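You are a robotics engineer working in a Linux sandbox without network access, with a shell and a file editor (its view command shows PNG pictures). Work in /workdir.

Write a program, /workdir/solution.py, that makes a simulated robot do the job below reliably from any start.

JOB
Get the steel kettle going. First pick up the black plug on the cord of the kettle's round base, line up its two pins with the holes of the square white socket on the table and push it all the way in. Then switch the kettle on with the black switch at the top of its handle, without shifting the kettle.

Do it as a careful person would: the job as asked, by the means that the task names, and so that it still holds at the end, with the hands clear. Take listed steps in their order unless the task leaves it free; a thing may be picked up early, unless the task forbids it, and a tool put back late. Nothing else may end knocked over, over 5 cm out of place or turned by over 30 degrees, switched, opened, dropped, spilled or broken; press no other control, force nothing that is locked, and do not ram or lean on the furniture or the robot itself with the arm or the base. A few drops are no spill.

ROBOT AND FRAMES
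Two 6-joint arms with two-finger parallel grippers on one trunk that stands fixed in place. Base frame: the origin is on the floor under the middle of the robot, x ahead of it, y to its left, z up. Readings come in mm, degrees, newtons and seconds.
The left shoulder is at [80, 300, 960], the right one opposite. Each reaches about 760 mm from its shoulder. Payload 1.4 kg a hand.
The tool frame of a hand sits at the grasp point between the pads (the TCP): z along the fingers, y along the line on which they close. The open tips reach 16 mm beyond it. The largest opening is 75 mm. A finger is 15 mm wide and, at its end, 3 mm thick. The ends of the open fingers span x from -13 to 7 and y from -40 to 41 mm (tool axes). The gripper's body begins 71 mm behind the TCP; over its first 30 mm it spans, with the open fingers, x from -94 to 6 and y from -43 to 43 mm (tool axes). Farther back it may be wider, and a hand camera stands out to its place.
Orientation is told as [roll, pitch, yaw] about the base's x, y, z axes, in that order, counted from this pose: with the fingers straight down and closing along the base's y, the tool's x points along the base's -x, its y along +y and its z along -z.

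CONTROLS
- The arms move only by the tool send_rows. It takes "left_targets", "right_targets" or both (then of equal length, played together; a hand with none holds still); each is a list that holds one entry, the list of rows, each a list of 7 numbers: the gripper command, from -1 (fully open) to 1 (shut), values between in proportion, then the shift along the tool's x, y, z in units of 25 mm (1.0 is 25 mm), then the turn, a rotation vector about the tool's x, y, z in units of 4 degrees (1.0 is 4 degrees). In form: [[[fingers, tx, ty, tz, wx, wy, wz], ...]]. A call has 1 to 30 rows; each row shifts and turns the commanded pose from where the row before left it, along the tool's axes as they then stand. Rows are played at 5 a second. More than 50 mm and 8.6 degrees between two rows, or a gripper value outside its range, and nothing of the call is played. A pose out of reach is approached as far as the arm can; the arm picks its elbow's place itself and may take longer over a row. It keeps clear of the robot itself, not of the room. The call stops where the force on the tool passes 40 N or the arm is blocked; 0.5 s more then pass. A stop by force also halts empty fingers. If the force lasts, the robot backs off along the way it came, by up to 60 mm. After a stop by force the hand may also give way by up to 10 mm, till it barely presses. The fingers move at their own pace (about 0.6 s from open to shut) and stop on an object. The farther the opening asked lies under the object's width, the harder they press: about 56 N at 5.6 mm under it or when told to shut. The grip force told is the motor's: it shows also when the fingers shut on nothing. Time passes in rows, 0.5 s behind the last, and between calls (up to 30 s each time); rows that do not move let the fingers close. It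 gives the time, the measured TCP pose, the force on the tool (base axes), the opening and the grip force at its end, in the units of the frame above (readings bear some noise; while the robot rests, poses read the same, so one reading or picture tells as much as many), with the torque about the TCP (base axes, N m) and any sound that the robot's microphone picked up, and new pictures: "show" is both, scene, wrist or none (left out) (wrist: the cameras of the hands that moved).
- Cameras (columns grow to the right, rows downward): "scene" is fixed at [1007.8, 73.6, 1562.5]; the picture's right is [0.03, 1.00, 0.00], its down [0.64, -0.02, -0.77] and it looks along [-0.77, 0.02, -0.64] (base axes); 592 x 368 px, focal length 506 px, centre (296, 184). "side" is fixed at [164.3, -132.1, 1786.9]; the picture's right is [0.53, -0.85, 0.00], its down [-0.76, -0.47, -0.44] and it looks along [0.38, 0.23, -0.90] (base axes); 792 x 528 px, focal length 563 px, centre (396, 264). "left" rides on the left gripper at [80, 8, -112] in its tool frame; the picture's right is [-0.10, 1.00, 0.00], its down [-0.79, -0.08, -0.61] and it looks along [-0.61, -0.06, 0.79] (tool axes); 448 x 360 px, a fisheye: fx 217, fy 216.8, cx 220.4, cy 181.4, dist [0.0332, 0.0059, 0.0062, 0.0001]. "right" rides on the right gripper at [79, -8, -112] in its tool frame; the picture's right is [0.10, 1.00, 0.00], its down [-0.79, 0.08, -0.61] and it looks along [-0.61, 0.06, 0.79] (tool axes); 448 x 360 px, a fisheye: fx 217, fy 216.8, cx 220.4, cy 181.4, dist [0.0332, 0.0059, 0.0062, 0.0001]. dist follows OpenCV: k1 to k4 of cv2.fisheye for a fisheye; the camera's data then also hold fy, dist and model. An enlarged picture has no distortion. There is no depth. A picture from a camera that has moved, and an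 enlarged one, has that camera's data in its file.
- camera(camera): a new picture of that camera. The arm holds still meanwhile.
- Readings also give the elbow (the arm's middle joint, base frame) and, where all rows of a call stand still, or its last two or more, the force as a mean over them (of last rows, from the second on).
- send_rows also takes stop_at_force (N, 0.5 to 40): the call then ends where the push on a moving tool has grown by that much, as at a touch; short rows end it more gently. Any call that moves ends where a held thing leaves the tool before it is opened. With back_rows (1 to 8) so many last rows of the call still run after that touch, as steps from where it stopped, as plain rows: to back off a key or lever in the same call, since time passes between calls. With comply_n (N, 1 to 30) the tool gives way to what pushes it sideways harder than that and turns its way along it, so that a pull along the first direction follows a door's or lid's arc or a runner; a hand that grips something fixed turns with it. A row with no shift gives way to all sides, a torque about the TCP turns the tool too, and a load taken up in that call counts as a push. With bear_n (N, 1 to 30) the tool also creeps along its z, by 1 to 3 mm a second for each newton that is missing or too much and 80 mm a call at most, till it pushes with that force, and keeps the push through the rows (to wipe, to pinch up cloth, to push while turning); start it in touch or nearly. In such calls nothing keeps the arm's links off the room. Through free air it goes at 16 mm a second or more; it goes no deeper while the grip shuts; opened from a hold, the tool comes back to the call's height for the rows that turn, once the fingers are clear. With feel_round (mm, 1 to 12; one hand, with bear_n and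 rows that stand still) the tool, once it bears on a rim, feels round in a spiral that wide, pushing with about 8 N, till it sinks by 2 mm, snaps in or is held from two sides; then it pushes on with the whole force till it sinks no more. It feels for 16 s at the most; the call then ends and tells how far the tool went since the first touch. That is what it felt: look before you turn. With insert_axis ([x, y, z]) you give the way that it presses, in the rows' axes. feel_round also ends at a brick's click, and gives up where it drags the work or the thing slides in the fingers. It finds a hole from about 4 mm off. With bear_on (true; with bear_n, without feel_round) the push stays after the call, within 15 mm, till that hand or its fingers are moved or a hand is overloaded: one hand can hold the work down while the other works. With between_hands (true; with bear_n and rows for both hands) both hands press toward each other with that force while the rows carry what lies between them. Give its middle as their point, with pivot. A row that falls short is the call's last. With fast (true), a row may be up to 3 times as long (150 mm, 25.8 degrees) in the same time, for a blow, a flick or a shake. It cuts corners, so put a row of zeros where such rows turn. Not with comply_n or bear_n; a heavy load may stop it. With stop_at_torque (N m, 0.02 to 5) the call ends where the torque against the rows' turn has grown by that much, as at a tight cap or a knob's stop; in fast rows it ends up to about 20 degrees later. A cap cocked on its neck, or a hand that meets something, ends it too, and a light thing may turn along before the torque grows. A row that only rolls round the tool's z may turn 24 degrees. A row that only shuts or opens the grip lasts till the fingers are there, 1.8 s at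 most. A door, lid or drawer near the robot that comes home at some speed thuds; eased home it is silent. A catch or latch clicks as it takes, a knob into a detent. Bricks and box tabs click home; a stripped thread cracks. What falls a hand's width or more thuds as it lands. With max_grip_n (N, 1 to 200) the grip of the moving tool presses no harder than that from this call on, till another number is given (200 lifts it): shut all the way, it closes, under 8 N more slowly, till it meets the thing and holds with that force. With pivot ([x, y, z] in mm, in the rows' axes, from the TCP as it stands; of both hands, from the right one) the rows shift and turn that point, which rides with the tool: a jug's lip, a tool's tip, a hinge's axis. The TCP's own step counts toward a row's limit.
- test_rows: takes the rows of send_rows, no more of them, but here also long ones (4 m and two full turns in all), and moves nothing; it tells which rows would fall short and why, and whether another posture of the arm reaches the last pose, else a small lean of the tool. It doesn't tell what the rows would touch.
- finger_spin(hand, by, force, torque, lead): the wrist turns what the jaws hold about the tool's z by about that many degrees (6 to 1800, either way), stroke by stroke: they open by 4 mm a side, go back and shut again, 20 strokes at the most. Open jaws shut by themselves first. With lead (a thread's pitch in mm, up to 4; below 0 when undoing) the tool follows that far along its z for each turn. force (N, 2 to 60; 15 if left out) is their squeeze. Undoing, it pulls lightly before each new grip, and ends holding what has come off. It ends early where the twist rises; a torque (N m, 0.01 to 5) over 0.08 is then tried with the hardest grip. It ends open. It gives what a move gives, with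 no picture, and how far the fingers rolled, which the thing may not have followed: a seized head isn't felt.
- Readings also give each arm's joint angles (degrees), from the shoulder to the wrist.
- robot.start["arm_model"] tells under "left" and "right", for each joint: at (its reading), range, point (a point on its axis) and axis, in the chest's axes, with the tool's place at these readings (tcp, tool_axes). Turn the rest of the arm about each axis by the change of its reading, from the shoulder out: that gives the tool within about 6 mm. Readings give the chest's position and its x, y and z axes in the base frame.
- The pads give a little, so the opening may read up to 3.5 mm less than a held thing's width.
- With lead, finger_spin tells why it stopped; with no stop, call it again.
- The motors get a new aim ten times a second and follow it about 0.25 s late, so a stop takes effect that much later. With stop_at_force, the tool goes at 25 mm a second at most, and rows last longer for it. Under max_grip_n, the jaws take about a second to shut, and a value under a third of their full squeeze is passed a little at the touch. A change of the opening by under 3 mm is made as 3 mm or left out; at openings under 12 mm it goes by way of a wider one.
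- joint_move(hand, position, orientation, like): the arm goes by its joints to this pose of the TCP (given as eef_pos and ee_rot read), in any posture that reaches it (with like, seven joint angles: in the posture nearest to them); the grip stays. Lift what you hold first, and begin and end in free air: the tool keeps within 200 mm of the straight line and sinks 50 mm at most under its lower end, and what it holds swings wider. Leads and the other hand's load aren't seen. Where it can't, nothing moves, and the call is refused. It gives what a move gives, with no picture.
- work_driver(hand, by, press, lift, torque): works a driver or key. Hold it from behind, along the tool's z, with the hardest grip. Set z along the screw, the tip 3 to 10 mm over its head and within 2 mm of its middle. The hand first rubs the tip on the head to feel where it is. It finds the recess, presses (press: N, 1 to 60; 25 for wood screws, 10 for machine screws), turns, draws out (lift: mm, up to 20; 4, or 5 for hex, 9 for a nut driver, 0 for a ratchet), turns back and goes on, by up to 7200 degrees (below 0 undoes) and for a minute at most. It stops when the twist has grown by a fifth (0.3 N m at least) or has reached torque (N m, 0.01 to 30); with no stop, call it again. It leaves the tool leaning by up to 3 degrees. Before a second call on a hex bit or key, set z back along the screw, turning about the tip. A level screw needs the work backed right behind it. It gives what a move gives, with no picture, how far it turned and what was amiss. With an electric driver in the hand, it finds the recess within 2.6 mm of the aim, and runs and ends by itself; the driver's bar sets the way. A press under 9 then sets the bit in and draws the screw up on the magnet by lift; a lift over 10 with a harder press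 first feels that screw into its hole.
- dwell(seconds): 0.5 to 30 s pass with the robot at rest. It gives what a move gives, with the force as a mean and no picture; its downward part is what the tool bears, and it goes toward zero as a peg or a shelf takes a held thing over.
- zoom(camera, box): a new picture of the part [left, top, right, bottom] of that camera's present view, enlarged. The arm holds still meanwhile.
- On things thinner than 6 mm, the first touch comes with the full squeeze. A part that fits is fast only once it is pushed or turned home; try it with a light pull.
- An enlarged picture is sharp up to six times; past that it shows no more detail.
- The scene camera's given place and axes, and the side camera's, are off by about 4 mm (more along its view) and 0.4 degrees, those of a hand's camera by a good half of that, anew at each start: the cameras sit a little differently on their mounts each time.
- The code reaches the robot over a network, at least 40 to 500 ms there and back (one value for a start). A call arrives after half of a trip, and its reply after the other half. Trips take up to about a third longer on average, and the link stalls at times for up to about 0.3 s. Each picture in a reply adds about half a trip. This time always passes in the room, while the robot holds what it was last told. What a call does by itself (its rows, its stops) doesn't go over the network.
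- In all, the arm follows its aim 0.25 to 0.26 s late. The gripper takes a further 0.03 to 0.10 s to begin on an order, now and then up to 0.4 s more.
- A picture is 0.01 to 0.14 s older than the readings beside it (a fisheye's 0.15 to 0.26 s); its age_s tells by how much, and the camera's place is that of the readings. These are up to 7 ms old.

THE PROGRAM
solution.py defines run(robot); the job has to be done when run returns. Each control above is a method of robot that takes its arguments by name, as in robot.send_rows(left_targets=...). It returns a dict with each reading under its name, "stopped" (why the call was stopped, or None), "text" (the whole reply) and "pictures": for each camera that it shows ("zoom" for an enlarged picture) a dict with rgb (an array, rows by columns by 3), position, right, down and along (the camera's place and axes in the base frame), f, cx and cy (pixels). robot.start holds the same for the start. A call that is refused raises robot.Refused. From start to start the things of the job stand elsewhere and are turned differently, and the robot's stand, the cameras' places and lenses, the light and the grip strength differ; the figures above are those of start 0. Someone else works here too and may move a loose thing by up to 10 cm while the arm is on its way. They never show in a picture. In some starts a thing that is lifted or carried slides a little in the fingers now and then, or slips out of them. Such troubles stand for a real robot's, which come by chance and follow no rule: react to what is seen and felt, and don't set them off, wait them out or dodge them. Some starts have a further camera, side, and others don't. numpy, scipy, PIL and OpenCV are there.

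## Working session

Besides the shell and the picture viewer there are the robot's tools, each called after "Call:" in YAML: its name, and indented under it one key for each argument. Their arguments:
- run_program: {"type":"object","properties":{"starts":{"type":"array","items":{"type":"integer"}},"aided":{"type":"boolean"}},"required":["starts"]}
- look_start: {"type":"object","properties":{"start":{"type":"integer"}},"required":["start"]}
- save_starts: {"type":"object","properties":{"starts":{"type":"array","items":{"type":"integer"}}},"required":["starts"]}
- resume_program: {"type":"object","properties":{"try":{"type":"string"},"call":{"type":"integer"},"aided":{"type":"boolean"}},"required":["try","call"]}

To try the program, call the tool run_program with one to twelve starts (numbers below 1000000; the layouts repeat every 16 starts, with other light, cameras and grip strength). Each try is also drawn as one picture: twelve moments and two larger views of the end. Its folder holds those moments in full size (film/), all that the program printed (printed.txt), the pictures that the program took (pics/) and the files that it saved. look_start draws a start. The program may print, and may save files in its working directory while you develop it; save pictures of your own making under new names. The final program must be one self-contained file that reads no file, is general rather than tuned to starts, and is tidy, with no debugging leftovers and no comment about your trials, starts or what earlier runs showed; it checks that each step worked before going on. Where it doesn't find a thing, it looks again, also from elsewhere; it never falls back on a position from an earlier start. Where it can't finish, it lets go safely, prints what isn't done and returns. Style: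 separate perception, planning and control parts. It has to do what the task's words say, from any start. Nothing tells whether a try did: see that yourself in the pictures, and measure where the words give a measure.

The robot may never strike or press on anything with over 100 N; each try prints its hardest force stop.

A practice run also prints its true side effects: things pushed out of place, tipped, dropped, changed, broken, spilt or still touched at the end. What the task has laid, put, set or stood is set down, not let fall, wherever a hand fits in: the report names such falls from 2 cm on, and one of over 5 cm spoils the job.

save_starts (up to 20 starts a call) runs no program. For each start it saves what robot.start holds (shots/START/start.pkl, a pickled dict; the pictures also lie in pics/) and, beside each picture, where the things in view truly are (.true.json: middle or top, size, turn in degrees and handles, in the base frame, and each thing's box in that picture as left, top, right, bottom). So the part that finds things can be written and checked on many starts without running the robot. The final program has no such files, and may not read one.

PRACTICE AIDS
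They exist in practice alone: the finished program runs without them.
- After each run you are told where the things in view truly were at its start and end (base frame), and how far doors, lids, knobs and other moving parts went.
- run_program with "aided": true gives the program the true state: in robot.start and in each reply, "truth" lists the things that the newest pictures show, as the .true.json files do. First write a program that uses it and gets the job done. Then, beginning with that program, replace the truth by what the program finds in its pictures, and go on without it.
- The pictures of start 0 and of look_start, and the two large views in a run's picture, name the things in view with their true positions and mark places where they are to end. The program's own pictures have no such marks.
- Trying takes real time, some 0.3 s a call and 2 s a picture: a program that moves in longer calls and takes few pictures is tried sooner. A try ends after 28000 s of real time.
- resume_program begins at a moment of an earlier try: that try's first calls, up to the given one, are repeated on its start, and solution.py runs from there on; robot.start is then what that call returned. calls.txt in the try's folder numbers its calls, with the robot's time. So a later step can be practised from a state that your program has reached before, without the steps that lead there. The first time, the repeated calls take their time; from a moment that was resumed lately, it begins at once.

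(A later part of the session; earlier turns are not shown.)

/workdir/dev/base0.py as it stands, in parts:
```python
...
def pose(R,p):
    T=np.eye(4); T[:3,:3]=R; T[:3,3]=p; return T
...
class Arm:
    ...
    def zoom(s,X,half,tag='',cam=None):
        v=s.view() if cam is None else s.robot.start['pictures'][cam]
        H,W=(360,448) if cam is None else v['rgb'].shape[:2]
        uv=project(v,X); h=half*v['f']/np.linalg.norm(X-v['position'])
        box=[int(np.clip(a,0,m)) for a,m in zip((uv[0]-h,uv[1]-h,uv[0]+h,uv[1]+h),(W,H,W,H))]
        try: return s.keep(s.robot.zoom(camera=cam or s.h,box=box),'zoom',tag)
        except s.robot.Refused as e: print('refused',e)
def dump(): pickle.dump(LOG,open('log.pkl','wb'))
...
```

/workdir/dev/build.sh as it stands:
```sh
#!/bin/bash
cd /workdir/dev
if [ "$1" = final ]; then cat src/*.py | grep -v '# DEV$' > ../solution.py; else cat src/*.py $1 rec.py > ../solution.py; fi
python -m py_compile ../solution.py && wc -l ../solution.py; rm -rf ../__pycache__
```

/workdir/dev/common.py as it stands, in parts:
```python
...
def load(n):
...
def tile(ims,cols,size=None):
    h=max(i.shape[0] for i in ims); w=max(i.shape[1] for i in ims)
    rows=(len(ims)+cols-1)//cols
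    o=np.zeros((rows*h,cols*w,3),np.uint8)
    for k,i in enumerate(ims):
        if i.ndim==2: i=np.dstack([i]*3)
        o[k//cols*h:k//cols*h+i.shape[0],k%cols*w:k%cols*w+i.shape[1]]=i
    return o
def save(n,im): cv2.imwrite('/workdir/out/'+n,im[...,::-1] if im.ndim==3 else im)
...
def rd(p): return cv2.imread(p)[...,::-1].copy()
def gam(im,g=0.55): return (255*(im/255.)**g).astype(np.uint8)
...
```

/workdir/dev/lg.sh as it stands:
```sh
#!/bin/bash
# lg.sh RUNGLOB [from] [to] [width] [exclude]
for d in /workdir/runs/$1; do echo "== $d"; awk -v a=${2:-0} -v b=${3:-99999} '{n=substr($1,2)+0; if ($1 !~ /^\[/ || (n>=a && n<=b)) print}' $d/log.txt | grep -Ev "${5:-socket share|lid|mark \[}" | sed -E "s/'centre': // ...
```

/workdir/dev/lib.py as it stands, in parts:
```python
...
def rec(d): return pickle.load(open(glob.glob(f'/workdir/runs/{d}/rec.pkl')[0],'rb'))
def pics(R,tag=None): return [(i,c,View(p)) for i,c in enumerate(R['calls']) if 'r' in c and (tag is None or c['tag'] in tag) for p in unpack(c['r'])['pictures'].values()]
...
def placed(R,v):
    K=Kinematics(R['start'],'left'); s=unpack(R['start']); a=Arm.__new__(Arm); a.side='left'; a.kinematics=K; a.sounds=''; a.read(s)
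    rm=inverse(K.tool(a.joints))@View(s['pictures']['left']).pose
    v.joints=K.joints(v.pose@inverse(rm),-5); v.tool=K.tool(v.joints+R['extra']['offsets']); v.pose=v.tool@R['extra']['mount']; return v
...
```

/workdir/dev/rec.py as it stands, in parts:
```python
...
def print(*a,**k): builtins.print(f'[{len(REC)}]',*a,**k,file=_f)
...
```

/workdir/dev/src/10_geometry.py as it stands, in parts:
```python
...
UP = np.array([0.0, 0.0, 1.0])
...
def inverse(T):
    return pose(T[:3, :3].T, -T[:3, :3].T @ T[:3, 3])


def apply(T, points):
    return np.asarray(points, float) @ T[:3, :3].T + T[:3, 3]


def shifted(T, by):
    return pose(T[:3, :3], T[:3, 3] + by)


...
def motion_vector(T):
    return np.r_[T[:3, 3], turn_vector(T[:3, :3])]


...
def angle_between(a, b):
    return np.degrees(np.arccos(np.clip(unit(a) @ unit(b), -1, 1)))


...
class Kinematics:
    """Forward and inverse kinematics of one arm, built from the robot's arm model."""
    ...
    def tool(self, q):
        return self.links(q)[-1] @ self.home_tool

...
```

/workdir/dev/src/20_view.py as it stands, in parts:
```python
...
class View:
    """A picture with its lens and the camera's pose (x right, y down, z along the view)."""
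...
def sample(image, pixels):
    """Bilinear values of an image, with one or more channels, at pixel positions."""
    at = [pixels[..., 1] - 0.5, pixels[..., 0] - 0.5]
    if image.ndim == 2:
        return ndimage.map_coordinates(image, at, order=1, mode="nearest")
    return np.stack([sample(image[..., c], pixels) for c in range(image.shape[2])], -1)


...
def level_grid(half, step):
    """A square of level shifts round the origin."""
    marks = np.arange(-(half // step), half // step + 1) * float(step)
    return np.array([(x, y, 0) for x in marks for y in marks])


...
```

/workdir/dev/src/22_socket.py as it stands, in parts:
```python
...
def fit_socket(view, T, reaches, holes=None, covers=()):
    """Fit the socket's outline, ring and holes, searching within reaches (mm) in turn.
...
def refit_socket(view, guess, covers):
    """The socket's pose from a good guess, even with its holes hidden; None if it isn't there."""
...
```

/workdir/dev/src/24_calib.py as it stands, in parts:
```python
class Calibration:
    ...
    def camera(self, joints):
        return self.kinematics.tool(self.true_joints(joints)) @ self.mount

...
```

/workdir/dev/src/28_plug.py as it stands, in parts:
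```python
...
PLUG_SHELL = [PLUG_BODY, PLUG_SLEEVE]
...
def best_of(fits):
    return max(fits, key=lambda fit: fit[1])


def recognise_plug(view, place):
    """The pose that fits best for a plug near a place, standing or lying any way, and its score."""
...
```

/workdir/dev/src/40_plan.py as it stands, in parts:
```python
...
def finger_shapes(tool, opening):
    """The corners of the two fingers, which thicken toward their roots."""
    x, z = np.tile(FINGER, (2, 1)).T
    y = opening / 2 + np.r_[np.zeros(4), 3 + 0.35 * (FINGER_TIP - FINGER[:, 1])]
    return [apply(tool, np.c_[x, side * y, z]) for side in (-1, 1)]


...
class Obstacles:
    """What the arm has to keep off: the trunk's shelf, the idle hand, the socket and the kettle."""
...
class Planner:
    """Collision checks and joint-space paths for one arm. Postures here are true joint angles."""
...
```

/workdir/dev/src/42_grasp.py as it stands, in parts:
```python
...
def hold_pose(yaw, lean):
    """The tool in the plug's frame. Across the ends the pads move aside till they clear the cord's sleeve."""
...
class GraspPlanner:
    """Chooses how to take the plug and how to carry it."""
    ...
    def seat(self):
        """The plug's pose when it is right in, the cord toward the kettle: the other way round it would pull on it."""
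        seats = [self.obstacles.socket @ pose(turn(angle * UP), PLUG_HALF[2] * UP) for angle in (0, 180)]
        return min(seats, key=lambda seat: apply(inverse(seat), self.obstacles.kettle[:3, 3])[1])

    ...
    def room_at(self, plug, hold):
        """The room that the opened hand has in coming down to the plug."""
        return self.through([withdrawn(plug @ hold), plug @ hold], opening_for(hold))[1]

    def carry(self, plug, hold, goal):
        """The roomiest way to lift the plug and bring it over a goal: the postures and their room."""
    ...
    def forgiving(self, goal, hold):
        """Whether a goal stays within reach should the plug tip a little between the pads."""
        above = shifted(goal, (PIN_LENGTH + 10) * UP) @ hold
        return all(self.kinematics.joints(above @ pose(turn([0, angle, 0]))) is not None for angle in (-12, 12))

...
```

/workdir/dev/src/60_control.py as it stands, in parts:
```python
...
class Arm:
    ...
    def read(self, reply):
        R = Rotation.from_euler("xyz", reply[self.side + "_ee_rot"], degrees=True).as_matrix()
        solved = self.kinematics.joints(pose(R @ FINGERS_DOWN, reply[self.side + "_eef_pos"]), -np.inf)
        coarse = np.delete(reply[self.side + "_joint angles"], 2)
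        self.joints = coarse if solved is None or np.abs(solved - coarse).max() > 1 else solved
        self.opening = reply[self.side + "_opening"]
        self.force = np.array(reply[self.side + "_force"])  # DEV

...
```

```bash
cd /workdir/dev && ./lg.sh '031_start858041' 36 82 150 'lid|mark \[|NOTE None' ; echo; grep -h 'socket share' ../runs/0{23,24,25,26,27,31}_*/log.txt | awk '{print $5}' | sort -n | awk '{a[NR]=$1} END{print NR, a[1],a[2],a[3],a[5],a[10],a[20],a[int(NR/10)],a[int(NR/2)]}'; ls ../runs/*/rec.pkl | wc -l; du -ch ../runs/*/rec.pkl | tail -1
```

```text
== /workdir/runs/031_start858041
[40] grasp yaw 0 lean 36 tilt 1 cord -123
[43] refit 0.95 [377.64 247.1 751.6 ] [-0.9 -0.0 -32.81] [0.9 -1.7 -0.1 -0.4 0.5 0.1] {[362, 243, 741], yaw: -33, tilt: 1}
[45] refit 0.96 [377.56 247.5 751.65] [-1.7 0.1 -32.58] [-0.3 0.3 0.1 -0.7 0.2 0.2] {[362, 243, 741], yaw: -33, tilt: 1}
[47] refit 0.95 [377.88 247.4 751.04] [-1.9 0.0 -32.87] [0.3 0.2 -0.6 -0.3 -0.1 -0.3] {[362, 243, 741], yaw: -33, tilt: 1}
[49] refit 0.95 [378.02 248.3 750.57] [-1.1 0.5 -33.13] [-0.3 0.8 -0.4 0.8 0.5 -0.2] {[361, 244, 742], yaw: -33, tilt: 2}
[49] held 35.1 [0.3 0.4 -0.9 0.4 0.3 -0.3]
[51] carried 135 lean 36 pad [-0.4 -0.4 3.3] 35.3
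[52] refit 0.95 [479.12 -22.6 801.74] [-3.3 0.5 -132.91] [-0.1 0.3 0.1 0.2 -0.1 0.7] {[461, -23, 790], yaw: -133, tilt: 4}
[54] refit 0.93 [485.01 -37.2 802.41] [-1.0 0.0 -134.59] [-0.1 0.6 -0.3 -0.2 0.1 0.2] {[467, -37, 790], yaw: -135, tilt: 2}
[54] socket share 1 0.86 [-3.85 -2.4 0.9 -0.5 0.4 -0.22]
[54] sight [-4.5 -5.2 11.7] [-1.6 0.5 0.4] F [-5. 6. -0.]
[56] peck
[57] refit 0.92 [487.25 -44.3 790.97] [0.5 0.0 -134.78] [0.4 0.2 -0. -0.2 0.1 0.1] {[469, -44, 779], yaw: -135, tilt: 0}
[57] socket share 1 0.9 [-0.06 0.28 0. 0.0 0. 0.01]
[57] sight [-1.1 2.5 0.2] [0.1 0.4 0.2] F [-1. 2. 0.]
[59] peck
[60] refit 0.93 [485.97 -46.0 790.94] [1.7 -0.2 -135.07] [-0. 0.8 -0.6 0.7 -0.1 -0.1] {[468, -45, 779], yaw: -135, tilt: 1}
[60] socket share 1 0.89 [-0.08 0.0 -0.1 0.0 -0.0 0.01]
[60] sight [1. 3.5 0.3] [1.3 0.2 -0.1] F [-2. 3. 1.]
[62] peck
[63] refit 0.94 [484.42 -45.0 791.53] [1.7 -0.2 -135.01] [-0.1 -0. 0.3 -0.1 0.1 -0. ] {[466, -44, 780], yaw: -135, tilt: 1}
[63] socket share 1 0.88 [0.41 -0.2 0.0 -0.0 -0.0 0.03]
[63] sight [1.8 1.4 0.8] [1.2 0.1 -0.1] F [-1. 2. 1.]
[65] peck
[66] refit 0.9 [484.44 -44.81 790.74] [1.9 -0.1 -135.29] [-0.1 0. -0.5 0.1 0.1 0.1] {[466, -44, 779], yaw: -136, tilt: 1}
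[66] socket share 1 0.89 [0.46 0.2 -0.1 0.0 0.0 0.03]
[66] sight [2. 1.6 0.2] [1.5 0.3 -0.4] F [0. 1. 2.]
[68] peck
[69] refit 0.95 [484.49 -43.1 790.89] [1.8 0.1 -135.15] [-0.1 -0.2 0.6 -0.1 0.3 0.3] {[465, -43, 779], yaw: -136, tilt: 1}
[69] socket share 1 0.87 [0.7 -0.25 0.0 -0.0 0.0 0.03]
[69] sight [1.4 0.2 0.3] [1.3 0.6 -0.3] F [-1. 1. 1.]
[71] refit 0.93 [484.43 -42.4 784.43] [1.4 0.4 -135.41] [-0. 0.2 -0.2 -0.1 -0.1 -0.4] {[466, -42, 774], yaw: -136, tilt: 1}
[71] socket share 1 0.88 [-0.84 1.1 -0.7 0.1 -0.0 -0.12]
[71] sight [-0.1 0.5 -5.5] [1.2 0.8 -0.5] F [-4. 3. 3.]
[72] push 6 
[73] refit 0.91 [483.57 -41.3 783.32] [-1.7 0.0 -135.17] [0.1 -1.7 0.9 -2. -0.1 -0. ] {[467, -43, 772], yaw: -135, tilt: 0}
[73] socket share 1 0.88 [-0. 0.27 -0.6 0.0 -0.0 -0.04]
[73] sight [-0.1 -2.3 -5.9] [-1.9 0.4 -0.2] F [-5. 3. 6.]
[74] push 9 
[75] refit 0.93 [483.08 -40.4 775.83] [-0.1 -0.0 -135. ] [0.2 0.2 -0.7 0.3 -0.2 -0.1] {[466, -42, 765], yaw: -135, tilt: 1}
[75] socket share 1 0.88 [0.34 0.7 -0.2 0.1 -0.0 -0. ]
[75] sight [-0. -1.6 -13.1] [-0.2 0.3 0. ] F [3. -2. 7.]
[76] push 12 
[77] refit 0.93 [483.11 -39.5 774.49] [-0.1 -0.3 -135.46] [-0.4 -0. -0.1 0.2 -0.3 -0.4] {[466, -42, 765], yaw: -135, tilt: 1}
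[77] socket share 1 0.87 [0.52 0.8 -0.7 0.2 -0.1 -0.01]
[77] sight [0.1 -1.4 -13.7] [-0.1 -0.2 -0.4] F [-2. 2. 12.]
[78] push 16 
[79] refit 0.94 [482.48 -38.9 771.86] [-0.2 0.2 -135.28] [-0. 0.7 -0.1 0.4 0.2 -0.1] {[466, -42, 763], yaw: -135, tilt: 1}
[79] socket share 1 0.87 [0.38 1.5 -1.1 0.3 -0.1 0.05]
[79] sight [0.1 -0.7 -15.1] [0.2 0.3 -0.3] F [-2. 2. 17.]
[80] push 20 snap
[81] refit 0.93 [481.65 -37.9 765.64] [-0.2 0.0 -134.96] [0.2 1. -0.2 0.9 -0.1 0.1] {[467, -42, 760], yaw: -135, tilt: 0}
[81] socket share 1 0.87 [0.03 2.7 -1.5 0.5 -0.1 -0.03]
[81] sight [0.2 1. -19.8] [0.7 -0.1 0. ] F [1. 2. 20.]

362 0.72 0.75 0.75 0.76 0.77 0.79 0.8 0.93
88
1.5G	total
```

```bash
cd /workdir && cat > solution.py <<'E'
import pickle
def run(robot):
    pickle.dump(robot.start, open('start.pkl', 'wb'))
    print(robot.start.get('text'))
E
```

```text
(no output)
```

Call:
resume_program:
  try: "030_start858041"
  call: 59
  aided: true

```text
start 858041: the program ran to its end; ended at 104 s after 0 calls; force stops 0; side effects: kettle base plug is still touched; picture: runs/032_start858041/film.png
truly, at the start (base frame, mm): kettle base plug middle [362.0, 243.0, 741.0], turned -33.0 degrees; socket middle [467.0, -42.0, 746.0], turned -135.0 degrees; kettle switch middle [508.0, 270.0, 922.0], turned to -0.0 degrees (shut 0.0, open 12.0); kettle lid middle [440.0, 338.0, 923.0], turned to -0.0 degrees (shut 0.0, open 85.0); steel kettle middle [454.0, 324.0, 831.0], turned -45.0 degrees; teaspoon middle [253.0, 284.0, 727.0], turned -129.0 degrees; kettle base cord middle [355.0, 180.0, 749.0]; kettle base middle [438.0, 339.0, 733.0], turned -135.0 degrees; sponge middle [202.0, 159.0, 736.0]; small purple bottle cap middle [499.0, 506.0, 786.0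], turned -135.0 degrees; small purple bottle middle [499.0, 506.0, 755.0], turned -135.0 degrees; small blue stapler arm middle [633.0, 273.0, 741.0], turned to -0.0 degrees (shut 0.0, open 13.0); small blue stapler middle [633.0, 272.0, 730.0], turned -100.0 degrees; sugar box lid middle [598.0, 81.0, 786.0], turned -127.0 degrees; sugar box middle [598.0, 81.0, 754.0], turned -127.0 degrees; black mesh pen cup middle [711.0, 194.0, 769.0], turned -135.0 degrees
truly, at the end (base frame, mm): kettle base plug middle [466.0, -45.0, 782.0], turned -136.0 degrees; socket middle [467.0, -42.0, 746.0], turned -135.0 degrees; kettle switch middle [508.0, 270.0, 922.0], turned to -0.0 degrees (shut 0.0, open 12.0); kettle base cord middle [412.0, 103.0, 744.0]; sugar box lid middle [598.0, 81.0, 786.0], turned -127.0 degrees; sugar box middle [598.0, 81.0, 754.0], turned -127.0 degrees; sponge middle [202.0, 159.0, 736.0]; black mesh pen cup middle [711.0, 194.0, 769.0], turned -135.0 degrees; small blue stapler arm middle [633.0, 273.0, 741.0], turned to -0.0 degrees (shut 0.0, open 13.0); steel kettle middle [454.0, 324.0, 831.0], turned -45.0 degrees; small blue stapler middle [633.0, 272.0, 730.0], turned -100.0 degrees; teaspoon middle [253.0, 284.0, 727.0], turned -129.0 degrees; kettle base middle [438.0, 339.0, 733.0], turned -135.0 degrees; kettle lid middle [441.0, 338.0, 923.0], turned to -0.0 degrees (shut 0.0, open 85.0)
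truly, parts that move: kettle switch turns from 0 (shut) to 12 (open) degrees: -0 at the start, -0 to -0 on the way, -0 at the end; kettle lid turns from 0 (shut) to 85 (open) degrees: -0 at the start, -0 to -0 on the way, -0 at the end; small blue stapler arm turns from 0 (shut) to 13 (open) degrees: -0 at the start, -0 to -0 on the way, -0 at the end
1.62 times; it has an f, cx and cy of its own
```

```bash
cd /workdir/dev && ./build.sh final && ls ../runs/032_start858041 ../runs/032_start858041/pics | tr '\n' ' '; sed -n '40,200p' lib.py | head -30; cat common.py | head -30
```

```text
1720 ../solution.py
../runs/032_start858041: calls.txt film film.png pics printed.txt solution.py start.pkl  ../runs/032_start858041/pics: 075_zoom.json 075_zoom.png             L.append((i,c['tag'],K.joints(T),a.joints.copy()))
    return K,L
def plot(series,w=900,h=200,title=''):
    im=np.full((h,w,3),255,np.uint8); A=np.concatenate(series); lo,hi=A.min(),A.max()+1e-9
    for s,col in zip(series,((255,0,0),(0,0,255),(0,160,0),(0,0,0),(200,0,200))):
        p=np.c_[np.linspace(8,w-8,len(s)),h-8-(np.array(s)-lo)/(hi-lo)*(h-26)].astype(np.int32); cv2.polylines(im,[p],False,col,1,cv2.LINE_AA)
        for q in p: cv2.circle(im,tuple(map(int,q)),2,col,-1)
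    cv2.putText(im,f'{title} {lo:.2f}..{hi:.2f}',(4,12),0,.4,(0,0,0)); im[-1]=0; im[:,-1]=0; return im
def runs(pat): return [(d.split('/')[-1],rec(d.split('/')[-1])) for d in sorted(glob.glob('/workdir/runs/'+pat))]
def zooms(R,*tags): return [placed(R,v) for i,c,v in pics(R,tags) if c['name']=='zoom' and c['kw']['camera']=='left']
LAY=[(430,157,-58),(284,132,-164),(422,160,-129),(282,186,-26),(357,206,-65),(391,183,11),(425,-21,-7),(415,187,139),(325,227,93),(362,243,-123),(336,227,-176),(368,229,-107),(402,48,43),(293,193,119),(394,184,-20),(326,87,-45)]
def world(n,side='left'):
    s,T=load(n); n%=16; K=Kinematics(s,side); obs=Obstacles(s['right_eef_pos'] if side=='left' else (285,505,1030)); pl=Planner(K,obs)
    sx={0:(502,-78),6:(502,-78),2:(467,28),5:(537,-42),14:(502,-7)}.get(n,(431,-7) if n in (1,3,10,13,15) else (467,-42))
    obs.socket=pose(turn(45*UP),(*sx,757.2)); obs.kettle=pose(turn(-45*UP),(sx[0]-28,sx[1]+382,720)); x,y,c=LAY[n]
    return K,obs,pl,GraspPlanner(pl),pose(turn((c+90)*UP),(x,y,750.5))
def tplug(R,i):
    "true plug (centre in the calibrated frame, yaw, tilt) in call i"
    so=[t for t in R['start']['truth'] if t['name']=='socket'][0]; S=R['extra']['S']; a=(heading(S[:3,0])-45+90)%180-90
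    E=pose(turn(a*UP),S[:3,3])@pose(position=-np.r_[so['centre'][:2],757.2])
    for t in R['calls'][i]['r'].get('truth') or []:
        if t['name']=='kettle base plug': return apply(E,t['centre']),t.get('yaw',0),t.get('tilt',0)
def dataset(pat,tags,wide):
    out=[]
    for d,R in runs(pat):
        for i,c,v in pics(R,tags):
            if c['name']!='zoom': continue
            v=placed(R,v); t=tplug(R,i); prev=R['calls'][i-1]['name']
            if (c['tag']=='tile' and prev!='zoom')!=wide: continue
            if t is not None and not v.shows(v.project(t[0]),v.size[0]*(.1 if wide else .3)): t=None
import pickle, json, glob, numpy as np, cv2
def load(n):
    s=pickle.load(open(f'/workdir/shots/{n}/start.pkl','rb'))
    T={}
    for f in glob.glob(f'/workdir/shots/{n}/pics/*.true.json'):
        cam=f.split('_')[-1].split('.')[0]
        for t in json.load(open(f))['things']:
            d=T.setdefault(t['name'],dict(t)); d.setdefault('boxes',{})
            if 'box' in t: d['boxes'][cam]=t['box']
    return s,T
def tile(ims,cols,size=None):
    h=max(i.shape[0] for i in ims); w=max(i.shape[1] for i in ims)
    rows=(len(ims)+cols-1)//cols
    o=np.zeros((rows*h,cols*w,3),np.uint8)
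    for k,i in enumerate(ims):
        if i.ndim==2: i=np.dstack([i]*3)
        o[k//cols*h:k//cols*h+i.shape[0],k%cols*w:k%cols*w+i.shape[1]]=i
    return o
def save(n,im): cv2.imwrite('/workdir/out/'+n,im[...,::-1] if im.ndim==3 else im)
def label(im,t):
    im=np.ascontiguousarray(im).copy(); cv2.putText(im,str(t),(4,16),0,0.55,(255,255,0),1,cv2.LINE_AA); return im
def rd(p): return cv2.imread(p)[...,::-1].copy()
def gam(im,g=0.55): return (255*(im/255.)**g).astype(np.uint8)
def pic(p):
    d=json.load(open(p.replace('.png','.json'))); d={k:(np.array(v) if isinstance(v,list) else v) for k,v in d.items()}; d['rgb']=rd(p); return d
```

```bash
cd /workdir/dev && cat > d1.py <<'E'
from lib import *
R=rec('031_start858041')
s=pickle.load(open('/workdir/runs/032_start858041/start.pkl','rb'))
v=placed(R,View(s['pictures']['zoom']))
S=R['extra']['S']
# stand-in for the hold: fit the plug
plug,score=recognise_plug(v,S[:3,3]+33*UP); print(score,plug[:3,3],S[:3,3])
covers=finger_shapes(v.tool,35.2)+[apply(plug,p) for p in PLUG_SHELL]
ims=[]
T=refit_socket(v,S,covers)
for shift in sorted(level_grid(15,15),key=np.linalg.norm):
    T,a=fit_socket(v,shifted(S,v.pose[:3,:3]@shift),(12,8,8,4,4,2,1,1),None,covers); T,b=fit_socket(v,T,(4,2,1,1,.7),None,covers); print(shift,round(a,2),round(b,2),motion_vector(inverse(S)@T))
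old=[placed(R,w) for i,c,w in pics(R,('peck',))]
save('a.png',tile([cv2.resize(v.rgb,(560,560)),cv2.resize(old[1].rgb,(560,560))],2)); print(v.rgb.shape,old[1].rgb.shape,s['pictures']['zoom'].get('age_s'))
E
python d1.py
```

```text
0.7077490028744179 [485.8  -46.23 789.57] [486.13 -39.32 758.82]
   socket share 9 0.52 [-2.94 -3.72  0.56  0.36  0.25 -0.05]
[0. 0. 0.] 0.52 0.52 [-2.94 -3.72  0.56  0.36  0.25 -0.05]
[-15.   0.   0.] 0.31 0.31 [-25.05  -9.41  -1.8   -2.21   0.02   0.36]
[  0. -15.   0.] 0.13 0.14 [  2.41   3.63 -12.73  -0.84  -3.21  13.34]
[ 0. 15.  0.] 0.21 0.18 [-0.89 -2.05  9.    5.93 -6.01 10.46]
[15.  0.  0.] 0.24 0.22 [ 9.37  4.71  4.23  3.77  0.61 -0.78]
[-15. -15.   0.] 0.12 0.12 [-22.94 -11.14 -14.61  -6.95   1.31  -5.56]
[-15.  15.   0.] 0.14 0.12 [-7.64 14.39 10.55  5.08 -9.14  8.56]
[ 15. -15.   0.] 0.13 0.15 [ 13.53 -21.21 -17.63  -9.9   -0.04  -8.35]
[15. 15.  0.] 0.09 0.11 [18.83 -8.99  7.74  4.92 25.79 -3.38]
(448, 448, 3) (448, 448, 3) 0.216
```

View /workdir/out/a.png

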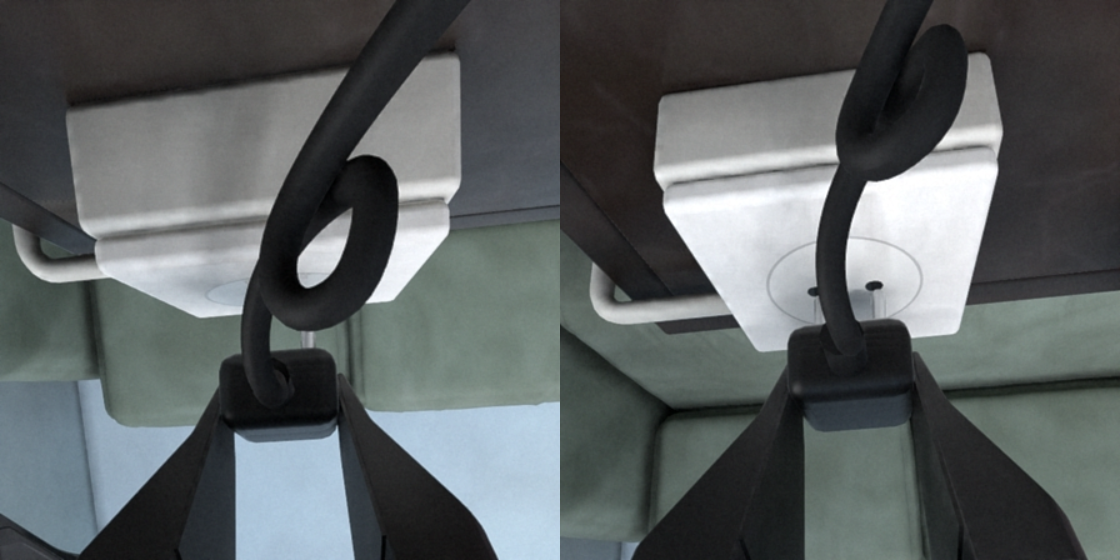

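```bash
cd /workdir && cat > solution.py <<'E'
import pickle
def run(robot):
    pickle.dump(robot.start, open('start.pkl', 'wb'))
    r = robot.camera(camera='left')
    print([{k: t[k] for k in t if k in ('centre', 'yaw', 'tilt')} for t in r['truth'] if 'plug' in t['name']], r['left_eef_pos'], r['left_ee_rot'], r['left_opening'])
    robot.zoom(camera='left', box=[150, 110, 290, 250])
E
awk '$1>=60 && $1<=260 {printf "%s%s ", ($1%10==0? $1":"int($2)":":""), substr($4,1,1)}' runs/030_start858041/calls.txt
```

```text
60:113:s s z s s s s s s s 70:134:s s z s z s z s z s 80:172:z s z s z s s z s z 90:198:s z s z s z s z s s 100:216:s s s s s z s z s z 110:247:s z s z s z s z s s 120:275:z s z s z s z s z s 130:295:s z s s s s s s s s 140:314:s z s z s z s z s z 150:347:s z s z s z s s z s 160:368:z s z s z s s z s s 170:390:s s s s s s s z s z 180:414:s z s z s z s z s z 190:450:s z s z s z s z s z 200:501:s s z s z s z s z s 210:536:z s z s z s z s z s 220:576:z s z s z s z s z s 230:619:z s z s z s s s s z 240:650:s z s z s z s z s z 250:694:s z s z s z s s z s 260:717:z 
```

Call:
resume_program:
  try: "030_start858041"
  call: 64
  aided: true

```text
start 858041: the program crashed; ended at 124 s after 1 calls; force stops 0; side effects: kettle base plug is still touched; picture: runs/033_start858041/film.png
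truly, at the start (base frame, mm): kettle base plug middle [362.0, 243.0, 741.0], turned -33.0 degrees; socket middle [467.0, -42.0, 746.0], turned -135.0 degrees; kettle switch middle [508.0, 270.0, 922.0], turned to -0.0 degrees (shut 0.0, open 12.0); kettle lid middle [440.0, 338.0, 923.0], turned to -0.0 degrees (shut 0.0, open 85.0); steel kettle middle [454.0, 324.0, 831.0], turned -45.0 degrees; teaspoon middle [253.0, 284.0, 727.0], turned -129.0 degrees; kettle base cord middle [355.0, 180.0, 749.0]; kettle base middle [438.0, 339.0, 733.0], turned -135.0 degrees; sponge middle [202.0, 159.0, 736.0]; small purple bottle cap middle [499.0, 506.0, 786.0], turned -135.0 degrees; small purple bottle middle [499.0, 506.0, 755.0], turned -135.0 degrees; small blue stapler arm middle [633.0, 273.0, 741.0], turned to -0.0 degrees (shut 0.0, open 13.0); small blue stapler middle [633.0, 272.0, 730.0], turned -100.0 degrees; sugar box lid middle [598.0, 81.0, 786.0], turned -127.0 degrees; sugar box middle [598.0, 81.0, 754.0], turned -127.0 degrees; black mesh pen cup middle [711.0, 194.0, 769.0], turned -135.0 degrees
truly, at the end (base frame, mm): kettle base plug middle [372.0, 215.0, 742.0], turned -19.0 degrees; socket middle [467.0, -42.0, 746.0], turned -135.0 degrees; kettle switch middle [508.0, 270.0, 922.0], turned to -0.0 degrees (shut 0.0, open 12.0); kettle base cord middle [373.0, 163.0, 735.0]; teaspoon middle [253.0, 284.0, 727.0], turned -129.0 degrees; steel kettle middle [454.0, 324.0, 831.0], turned -45.0 degrees; kettle base middle [438.0, 339.0, 733.0], turned -135.0 degrees; sponge middle [202.0, 159.0, 736.0]; kettle lid middle [441.0, 338.0, 923.0], turned to -0.0 degrees (shut 0.0, open 85.0); sugar box middle [598.0, 81.0, 754.0], turned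 -127.0 degrees; sugar box lid middle [598.0, 81.0, 786.0], turned -127.0 degrees; small blue stapler arm middle [633.0, 273.0, 741.0], turned to -0.0 degrees (shut 0.0, open 13.0); small blue stapler middle [633.0, 272.0, 730.0], turned -100.0 degrees; small purple bottle middle [499.0, 506.0, 755.0], turned -135.0 degrees; small purple bottle cap middle [499.0, 506.0, 786.0], turned -135.0 degrees; black mesh pen cup middle [711.0, 194.0, 769.0], turned -135.0 degrees
truly, parts that move: kettle switch turns from 0 (shut) to 12 (open) degrees: -0 at the start, -0 to -0 on the way, -0 at the end; kettle lid turns from 0 (shut) to 85 (open) degrees: -0 at the start, -0 to -0 on the way, -0 at the end; small blue stapler arm turns from 0 (shut) to 13 (open) degrees: -0 at the start, -0 to -0 on the way, -0 at the end
Traceback (most recent call last):
  File "solution.py", line 5, in run
    print([{k: t[k] for k in t if k in ('centre', 'yaw', 'tilt')} for t in r['truth'] if 'plug' in t['name']], r['left_eef_pos'], r['left_ee_rot'], r['left_opening'])
                                                                                                               ~^^^^^^^^^^^^^^^^
KeyError: 'left_eef_pos'
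```

Call:
resume_program:
  try: "030_start858041"
  call: 70
  aided: true

```text
start 858041: the program crashed; ended at 135 s after 1 calls; force stops 0; side effects: none; picture: runs/034_start858041/film.png
truly, at the start (base frame, mm): kettle base plug middle [362.0, 243.0, 741.0], turned -33.0 degrees; socket middle [467.0, -42.0, 746.0], turned -135.0 degrees; kettle switch middle [508.0, 270.0, 922.0], turned to -0.0 degrees (shut 0.0, open 12.0); kettle lid middle [440.0, 338.0, 923.0], turned to -0.0 degrees (shut 0.0, open 85.0); steel kettle middle [454.0, 324.0, 831.0], turned -45.0 degrees; teaspoon middle [253.0, 284.0, 727.0], turned -129.0 degrees; kettle base cord middle [355.0, 180.0, 749.0]; kettle base middle [438.0, 339.0, 733.0], turned -135.0 degrees; sponge middle [202.0, 159.0, 736.0]; small purple bottle cap middle [499.0, 506.0, 786.0], turned -135.0 degrees; small purple bottle middle [499.0, 506.0, 755.0], turned -135.0 degrees; small blue stapler arm middle [633.0, 273.0, 741.0], turned to -0.0 degrees (shut 0.0, open 13.0); small blue stapler middle [633.0, 272.0, 730.0], turned -100.0 degrees; sugar box lid middle [598.0, 81.0, 786.0], turned -127.0 degrees; sugar box middle [598.0, 81.0, 754.0], turned -127.0 degrees; black mesh pen cup middle [711.0, 194.0, 769.0], turned -135.0 degrees
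truly, at the end (base frame, mm): kettle base plug middle [353.0, 202.0, 740.0], turned 46.0 degrees; socket middle [467.0, -42.0, 746.0], turned -135.0 degrees; kettle switch middle [508.0, 270.0, 922.0], turned to -0.0 degrees (shut 0.0, open 12.0); kettle base cord middle [351.0, 164.0, 743.0]; steel kettle middle [454.0, 324.0, 831.0], turned -45.0 degrees; teaspoon middle [253.0, 284.0, 727.0], turned -129.0 degrees; kettle base middle [438.0, 339.0, 733.0], turned -135.0 degrees; sponge middle [202.0, 159.0, 736.0]; kettle lid middle [441.0, 338.0, 923.0], turned to -0.0 degrees (shut 0.0, open 85.0); sugar box lid middle [598.0, 81.0, 786.0], turned -127.0 degrees; sugar box middle [598.0, 81.0, 754.0], turned -127.0 degrees; small blue stapler arm middle [633.0, 273.0, 741.0], turned to -0.0 degrees (shut 0.0, open 13.0); small blue stapler middle [633.0, 272.0, 730.0], turned -100.0 degrees; small purple bottle cap middle [499.0, 506.0, 786.0], turned -135.0 degrees; small purple bottle middle [499.0, 506.0, 755.0], turned -135.0 degrees; black mesh pen cup middle [711.0, 194.0, 769.0], turned -135.0 degrees
truly, parts that move: kettle switch turns from 0 (shut) to 12 (open) degrees: -0 at the start, -0 to -0 on the way, -0 at the end; kettle lid turns from 0 (shut) to 85 (open) degrees: -0 at the start, -0 to -0 on the way, -0 at the end; small blue stapler arm turns from 0 (shut) to 13 (open) degrees: -0 at the start, -0 to -0 on the way, -0 at the end
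Traceback (most recent call last):
  File "solution.py", line 5, in run
    print([{k: t[k] for k in t if k in ('centre', 'yaw', 'tilt')} for t in r['truth'] if 'plug' in t['name']], r['left_eef_pos'], r['left_ee_rot'], r['left_opening'])
                                                                                                               ~^^^^^^^^^^^^^^^^
KeyError: 'left_eef_pos'
```

```bash
cd /workdir/dev && ./build.sh final && cat > d2.py <<'E'
from common import *
ims=[]
for d in ('033','034'):
    f=sorted(glob.glob(f'/workdir/runs/{d}_start858041/pics/*left.png'))[-1]; print(f)
    ims.append(cv2.resize(gam(rd(f),.6)[40:290,90:350],None,fx=2.4,fy=2.4,interpolation=cv2.INTER_CUBIC))
    for t in glob.glob(f.replace('.png','.true.json')): print([x for x in json.load(open(t))['things'] if 'plug' in x['name']])
save('a.png',tile(ims,2))
E
python d2.py
```

```text
1720 ../solution.py
/workdir/runs/033_start858041/pics/085_left.png
/workdir/runs/034_start858041/pics/094_left.png
```

View /workdir/out/a.png

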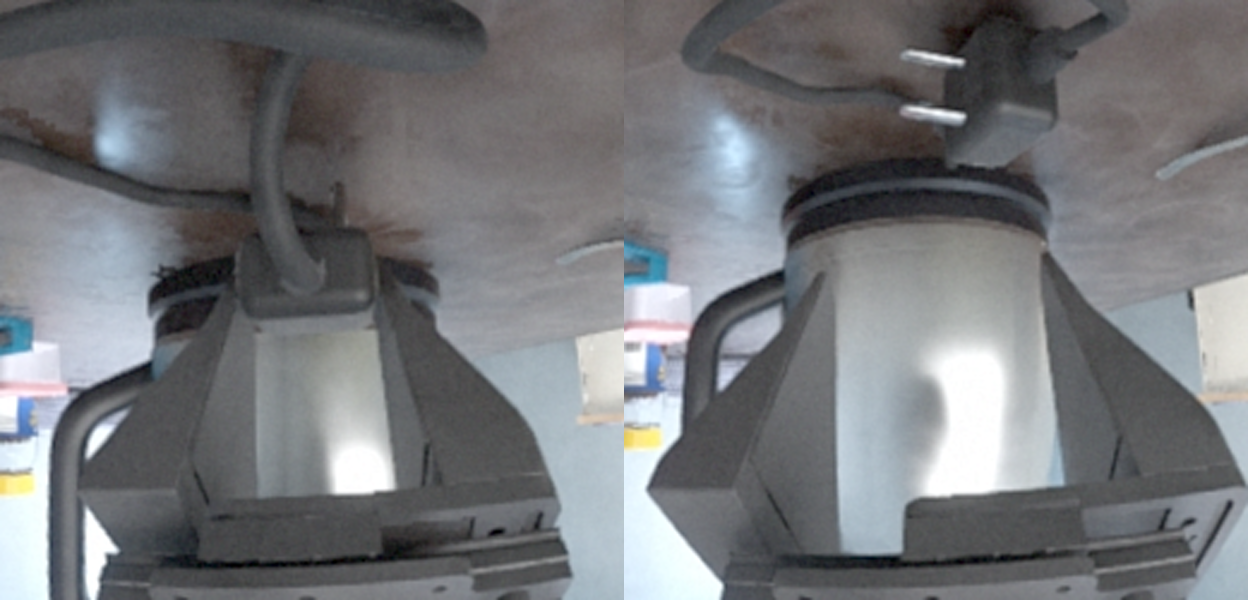

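```bash
cd /workdir/dev && cat > d3.py <<'E'
from lib import *
import re,collections
s=pickle.load(open('/workdir/runs/033_start858041/start.pkl','rb')); print('rot',s['left_ee_rot'],s['left_eef_pos'])
L=collections.defaultdict(list)
for d in sorted(glob.glob('/workdir/runs/0[23]*/log.txt')):
    n=int(re.search(r'start(\d+)',d)[1]); k=int(d.split('/')[-2][:3])
    if k<23: continue
    L[n%16].append(' '.join(f'{a}/{b}' for a,b in re.findall(r'grasp yaw (-?\d+) lean (-?\d+)',open(d).read())))
for n in sorted(L): print(n,L[n])
sc=collections.defaultdict(list)
for d in sorted(glob.glob('/workdir/runs/0[23]*/rec.pkl')):
    if int(d.split('/')[-2][:3])<23: continue
    R=pickle.load(open(d,'rb'))
    for i,tag,T,score,_ in R['extra']['fits']: sc[tag].append((round(float(score),2),d.split('/')[-2][2:].replace('_start','_'),i))
for t in sc:
    if t not in('plug',): print(t,len(sc[t]),sorted(sc[t])[:6])
R=rec('031_start858041'); K=Kinematics(R['start'],'left'); K.offsets=R['extra']['offsets']
plug,S,Ke=R['extra']['plans'][0]; obs=Obstacles(R['start']['right_eef_pos']); obs.socket,obs.kettle=S,Ke; G=GraspPlanner(Planner(K,obs))
for lean in range(24,64,3):
    h=hold_pose(0,lean); print(lean,round(G.room_at(plug,h),1),round(G.room_at(G.seat(),h),1),round(G.carry(plug,h,G.seat())[1],1),G.forgiving(G.seat(),h),'cam z',round((h@R['extra']['mount'])[2,3]+31))
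E
python d3.py
```

```text
rot [1.2, -43.4, 70.9] [370.9, 217.0, 757.9]
0 ['-48/30 -48/33', '-48/33']
1 ['0/6']
2 ['0/24 0/24']
3 ['-90/21']
4 ['-48/30']
5 ['-180/24 -180/24 0/27 0/27', '-180/24 0/27 0/27', '-180/24 0/30', '-180/24 0/30']
6 ['48/30', '48/39 48/33']
7 ['0/24']
8 ['0/24']
9 ['0/36 0/42 0/42', '0/36']
10 ['0/24']
11 ['0/36']
12 ['0/27']
13 ['0/24']
14 ['-180/24 48/27', '-180/24 48/27', '-180/24 48/27', '-180/24 48/27', '-180/24 48/27 0/27', '-180/24 -180/24 48/27', '-180/24 -180/24 48/27 -180/24 48/27', '-180/24 48/27', '-180/24 48/27', '-180/24 48/27', '-180/24 48/27']
15 ['90/24']
take 294 [(0.79, '7_400', 50), (0.8, '7_400', 52), (0.8, '7_400', 55), (0.88, '3_243', 46), (0.88, '3_245', 44), (0.88, '3_245', 80)]
carry 50 [(0.6, '5_334', 89), (0.63, '5_334', 87), (0.88, '3_243', 51), (0.89, '4_251', 49), (0.89, '7_400', 59), (0.9, '4_255', 53)]
peck 133 [(0.82, '3_243', 62), (0.83, '3_243', 64), (0.86, '3_243', 56), (0.86, '4_251', 61), (0.86, '4_255', 55), (0.86, '7_400', 61)]
push 196 [(0.82, '3_243', 70), (0.83, '3_243', 66), (0.83, '4_249', 149), (0.84, '3_243', 72), (0.85, '3_243', 68), (0.86, '3_243', 74)]
free 33 [(0.81, '4_254', 131), (0.81, '5_270', 128), (0.84, '3_245', 187), (0.84, '6_382', 125), (0.85, '5_302', 128), (0.86, '5_334', 159)]
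24 -9.6 16.0 -9.6 False cam z 112
27 -3.1 16.3 -3.1 True cam z 105
30 3.4 16.6 3.4 True cam z 99
33 9.9 16.9 9.9 True cam z 92
36 16.4 17.1 16.4 True cam z 85
39 22.8 17.3 22.8 True cam z 78
42 29.2 17.4 29.2 True cam z 71
45 34.5 17.6 32.4 True cam z 64
48 30.5 17.7 30.5 True cam z 56
51 22.2 17.7 22.2 True cam z 49
54 13.8 17.7 13.8 True cam z 41
57 5.4 17.7 5.4 True cam z 34
60 -3.1 14.6 -3.1 True cam z 26
63 -11.6 6.1 -11.6 True cam z 18
```

```bash
cd /workdir/dev && cat > d4.py <<'E'
from lib import *
R=rec('031_start858041'); print(R['extra']['offsets'])
s=pickle.load(open('/workdir/runs/032_start858041/start.pkl','rb'))
v=placed(R,View(s['pictures']['zoom'])); print('lean at 59',angle_between(v.tool[:3,2],-UP),v.position-R['extra']['S'][:3,3], s['truth'] and [t for t in s['truth'] if 'plug' in t['name']])
for i,c,w in pics(R,('peck',))[:2]: w=placed(R,w); print(angle_between(w.tool[:3,2],-UP),w.position-R['extra']['S'][:3,3])
# shares of wrong and right socket fits
import random; random.seed(1); right=[];wrong=[]
for d in sorted(glob.glob('/workdir/runs/02[3-7]*/rec.pkl')):
    R=pickle.load(open(d,'rb')); P=[p for p in pics(R,('peck','push')) if p[1]['name']=='zoom']; F={i:(T,sc) for i,tag,T,sc,_ in R['extra']['fits']}
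    for i,c,w in random.sample(P,2):
        w=placed(R,w); S=R['extra']['S']; plug=w.pose@F[i][0]; covers=finger_shapes(w.tool,36)+[apply(plug,p) for p in PLUG_SHELL]; fits=[]
        for shift in level_grid(15,15):
            T,a=fit_socket(w,shifted(S,w.pose[:3,:3]@shift),(12,8,8,4,4,2,1,1),None,covers); fits.append(fit_socket(w,T,(4,2,1,1,.7),None,covers))
        B,b=best_of(fits); right.append(b)
        wrong+=[(round(float(sh),2),round(float(np.linalg.norm(T[:3,3]-B[:3,3])))) for T,sh in fits if np.linalg.norm(T[:3,3]-B[:3,3])>2]
print(np.sort(right)[:8],len(right)); wrong.sort(reverse=True); print(len(wrong),wrong[:25],np.percentile([w[0] for w in wrong],[50,75,90]))
E
python d4.py; cat lying.py; cat x2.py
```

```text
[-0.01 -0.15 -0.61 -2.83  1.5  -2.45]
lean at 59 61.27776822852253 [-95.6  109.47  26.82] [{'name': 'kettle base plug', 'centre': [466.0, -45.0, 782.0], 'size': [36.0, 40.0, 43.0], 'yaw': -136.0, 'tilt': 16, 'foot_top_z': [756.0, 808.0]}]
34.540622139751505 [-90.11 103.72 102.69]
36.316703481064266 [-88.57  98.73  87.19]
[0.73 0.73 0.74 0.74 0.75 0.78 0.78 0.78] 62
427 [(0.69, 29), (0.67, 29), (0.67, 15), (0.66, 16), (0.66, 12), (0.63, 25), (0.63, 15), (0.63, 14), (0.62, 16), (0.62, 15), (0.61, 17), (0.6, 28), (0.6, 22), (0.58, 22), (0.58, 17), (0.57, 18), (0.56, 15), (0.56, 13), (0.55, 39), (0.55, 22), (0.55, 22), (0.55, 21), (0.55, 20), (0.55, 17), (0.55, 14)] [0.34 0.44 0.51]
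from lib import *
import sys,time
n=int(sys.argv[1]); K,obs,pl,gp,H=world(n)
for f in (0.15,0.65):
  for roll in (90,-90):
    o=[]; t=time.time()
    for c in range(-180,180,45):
        p=H[:3,3]*(1-f)+f*obs.socket[:3,3]; P=pose(turn((c+90)*UP)@turn([0,roll,0]),(*p[:2],738))
        g=gp.choose(P,P)
        o.append(f'{c}:'+('--' if g is None else f"{round(wrap(heading(g.hold[:3,1])-180))}/{round(np.degrees(np.arctan2(-g.hold[2,0],-g.hold[2,2])))}"+('' if g.rest is None else f'R{np.linalg.norm((g.rest-P)[:2,3]):.0f}t{angle_between(g.rest[:3,2],UP):.0f}')))
    print(n,f,roll,*o,round((time.time()-t)/8),flush=True)

_carry=Plugger.carry
def _dropping(self, goal):
    if getattr(self,'dropped',False): return _carry(self,goal)
    self.dropped=True
    frac=np.random.default_rng(int(self.arm.lens.rgb.sum())).uniform(.3,1.05)
    P=self.way_to(goal); P=P[:max(2,int(frac*len(P)))]
    self.arm.follow(P,60); print('FORCED DROP',round(frac,2),self.held[:3,3].round(),round(heading(-self.held[:3,1])))
    self.arm.set_opening(self.arm.opening+10); self.arm.set_opening(70); self.arm.grip=self.arm.grip
    self.last,self.hold=self.held[:3,3],None
    raise Failure('forced drop')
Plugger.carry=_dropping
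```

```bash
cd /workdir && cat > dev/probe.py <<'E'
import pickle
def run(robot):
    pickle.dump(robot.start, open('start.pkl', 'wb'))
E
cp dev/probe.py solution.py
```

```text
(no output)
```

Call:
resume_program:
  try: "030_start858041"
  call: 54
  aided: true

```text
start 858041: the program ran to its end; ended at 96 s after 0 calls; force stops 0; side effects: kettle base plug is still touched; picture: runs/035_start858041/film.png
truly, at the start (base frame, mm): kettle base plug middle [362.0, 243.0, 741.0], turned -33.0 degrees; socket middle [467.0, -42.0, 746.0], turned -135.0 degrees; kettle switch middle [508.0, 270.0, 922.0], turned to -0.0 degrees (shut 0.0, open 12.0); kettle lid middle [440.0, 338.0, 923.0], turned to -0.0 degrees (shut 0.0, open 85.0); steel kettle middle [454.0, 324.0, 831.0], turned -45.0 degrees; teaspoon middle [253.0, 284.0, 727.0], turned -129.0 degrees; kettle base cord middle [355.0, 180.0, 749.0]; kettle base middle [438.0, 339.0, 733.0], turned -135.0 degrees; sponge middle [202.0, 159.0, 736.0]; small purple bottle cap middle [499.0, 506.0, 786.0], turned -135.0 degrees; small purple bottle middle [499.0, 506.0, 755.0], turned -135.0 degrees; small blue stapler arm middle [633.0, 273.0, 741.0], turned to -0.0 degrees (shut 0.0, open 13.0); small blue stapler middle [633.0, 272.0, 730.0], turned -100.0 degrees; sugar box lid middle [598.0, 81.0, 786.0], turned -127.0 degrees; sugar box middle [598.0, 81.0, 754.0], turned -127.0 degrees; black mesh pen cup middle [711.0, 194.0, 769.0], turned -135.0 degrees
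truly, at the end (base frame, mm): kettle base plug middle [460.0, -26.0, 789.0], turned -133.0 degrees; socket middle [467.0, -42.0, 746.0], turned -135.0 degrees; kettle switch middle [508.0, 270.0, 922.0], turned to -0.0 degrees (shut 0.0, open 12.0); kettle base cord middle [407.0, 108.0, 760.0]; sugar box lid middle [598.0, 81.0, 786.0], turned -127.0 degrees; sugar box middle [598.0, 81.0, 754.0], turned -127.0 degrees; sponge middle [202.0, 159.0, 736.0]; black mesh pen cup middle [711.0, 194.0, 769.0], turned -135.0 degrees; steel kettle middle [454.0, 324.0, 831.0], turned -45.0 degrees; small blue stapler arm middle [633.0, 273.0, 741.0], turned to -0.0 degrees (shut 0.0, open 13.0); small blue stapler middle [633.0, 272.0, 730.0], turned -100.0 degrees; kettle base middle [438.0, 339.0, 733.0], turned -135.0 degrees; teaspoon middle [253.0, 284.0, 727.0], turned -129.0 degrees; kettle lid middle [441.0, 338.0, 923.0], turned to -0.0 degrees (shut 0.0, open 85.0)
truly, parts that move: kettle switch turns from 0 (shut) to 12 (open) degrees: -0 at the start, -0 to -0 on the way, -0 at the end; kettle lid turns from 0 (shut) to 85 (open) degrees: -0 at the start, -0 to -0 on the way, -0 at the end; small blue stapler arm turns from 0 (shut) to 13 (open) degrees: -0 at the start, -0 to -0 on the way, -0 at the end
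```

Call:
resume_program:
  try: "030_start858041"
  call: 56
  aided: true

```text
start 858041: the program ran to its end; ended at 98 s after 0 calls; force stops 0; side effects: kettle base plug is still touched; picture: runs/036_start858041/film.png
truly, at the start (base frame, mm): kettle base plug middle [362.0, 243.0, 741.0], turned -33.0 degrees; socket middle [467.0, -42.0, 746.0], turned -135.0 degrees; kettle switch middle [508.0, 270.0, 922.0], turned to -0.0 degrees (shut 0.0, open 12.0); kettle lid middle [440.0, 338.0, 923.0], turned to -0.0 degrees (shut 0.0, open 85.0); steel kettle middle [454.0, 324.0, 831.0], turned -45.0 degrees; teaspoon middle [253.0, 284.0, 727.0], turned -129.0 degrees; kettle base cord middle [355.0, 180.0, 749.0]; kettle base middle [438.0, 339.0, 733.0], turned -135.0 degrees; sponge middle [202.0, 159.0, 736.0]; small purple bottle cap middle [499.0, 506.0, 786.0], turned -135.0 degrees; small purple bottle middle [499.0, 506.0, 755.0], turned -135.0 degrees; small blue stapler arm middle [633.0, 273.0, 741.0], turned to -0.0 degrees (shut 0.0, open 13.0); small blue stapler middle [633.0, 272.0, 730.0], turned -100.0 degrees; sugar box lid middle [598.0, 81.0, 786.0], turned -127.0 degrees; sugar box middle [598.0, 81.0, 754.0], turned -127.0 degrees; black mesh pen cup middle [711.0, 194.0, 769.0], turned -135.0 degrees
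truly, at the end (base frame, mm): kettle base plug middle [468.0, -36.0, 793.0], turned -134.0 degrees; socket middle [467.0, -42.0, 746.0], turned -135.0 degrees; kettle switch middle [508.0, 270.0, 922.0], turned to -0.0 degrees (shut 0.0, open 12.0); kettle base cord middle [411.0, 106.0, 762.0]; sugar box lid middle [598.0, 81.0, 786.0], turned -127.0 degrees; sugar box middle [598.0, 81.0, 754.0], turned -127.0 degrees; sponge middle [202.0, 159.0, 736.0]; black mesh pen cup middle [711.0, 194.0, 769.0], turned -135.0 degrees; small blue stapler arm middle [633.0, 273.0, 741.0], turned to -0.0 degrees (shut 0.0, open 13.0); steel kettle middle [454.0, 324.0, 831.0], turned -45.0 degrees; small blue stapler middle [633.0, 272.0, 730.0], turned -100.0 degrees; kettle base middle [438.0, 339.0, 733.0], turned -135.0 degrees; teaspoon middle [253.0, 284.0, 727.0], turned -129.0 degrees; kettle lid middle [441.0, 338.0, 923.0], turned to -0.0 degrees (shut 0.0, open 85.0)
truly, parts that move: kettle switch turns from 0 (shut) to 12 (open) degrees: -0 at the start, -0 to -0 on the way, -0 at the end; kettle lid turns from 0 (shut) to 85 (open) degrees: -0 at the start, -0 to -0 on the way, -0 at the end; small blue stapler arm turns from 0 (shut) to 13 (open) degrees: -0 at the start, -0 to -0 on the way, -0 at the end
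```

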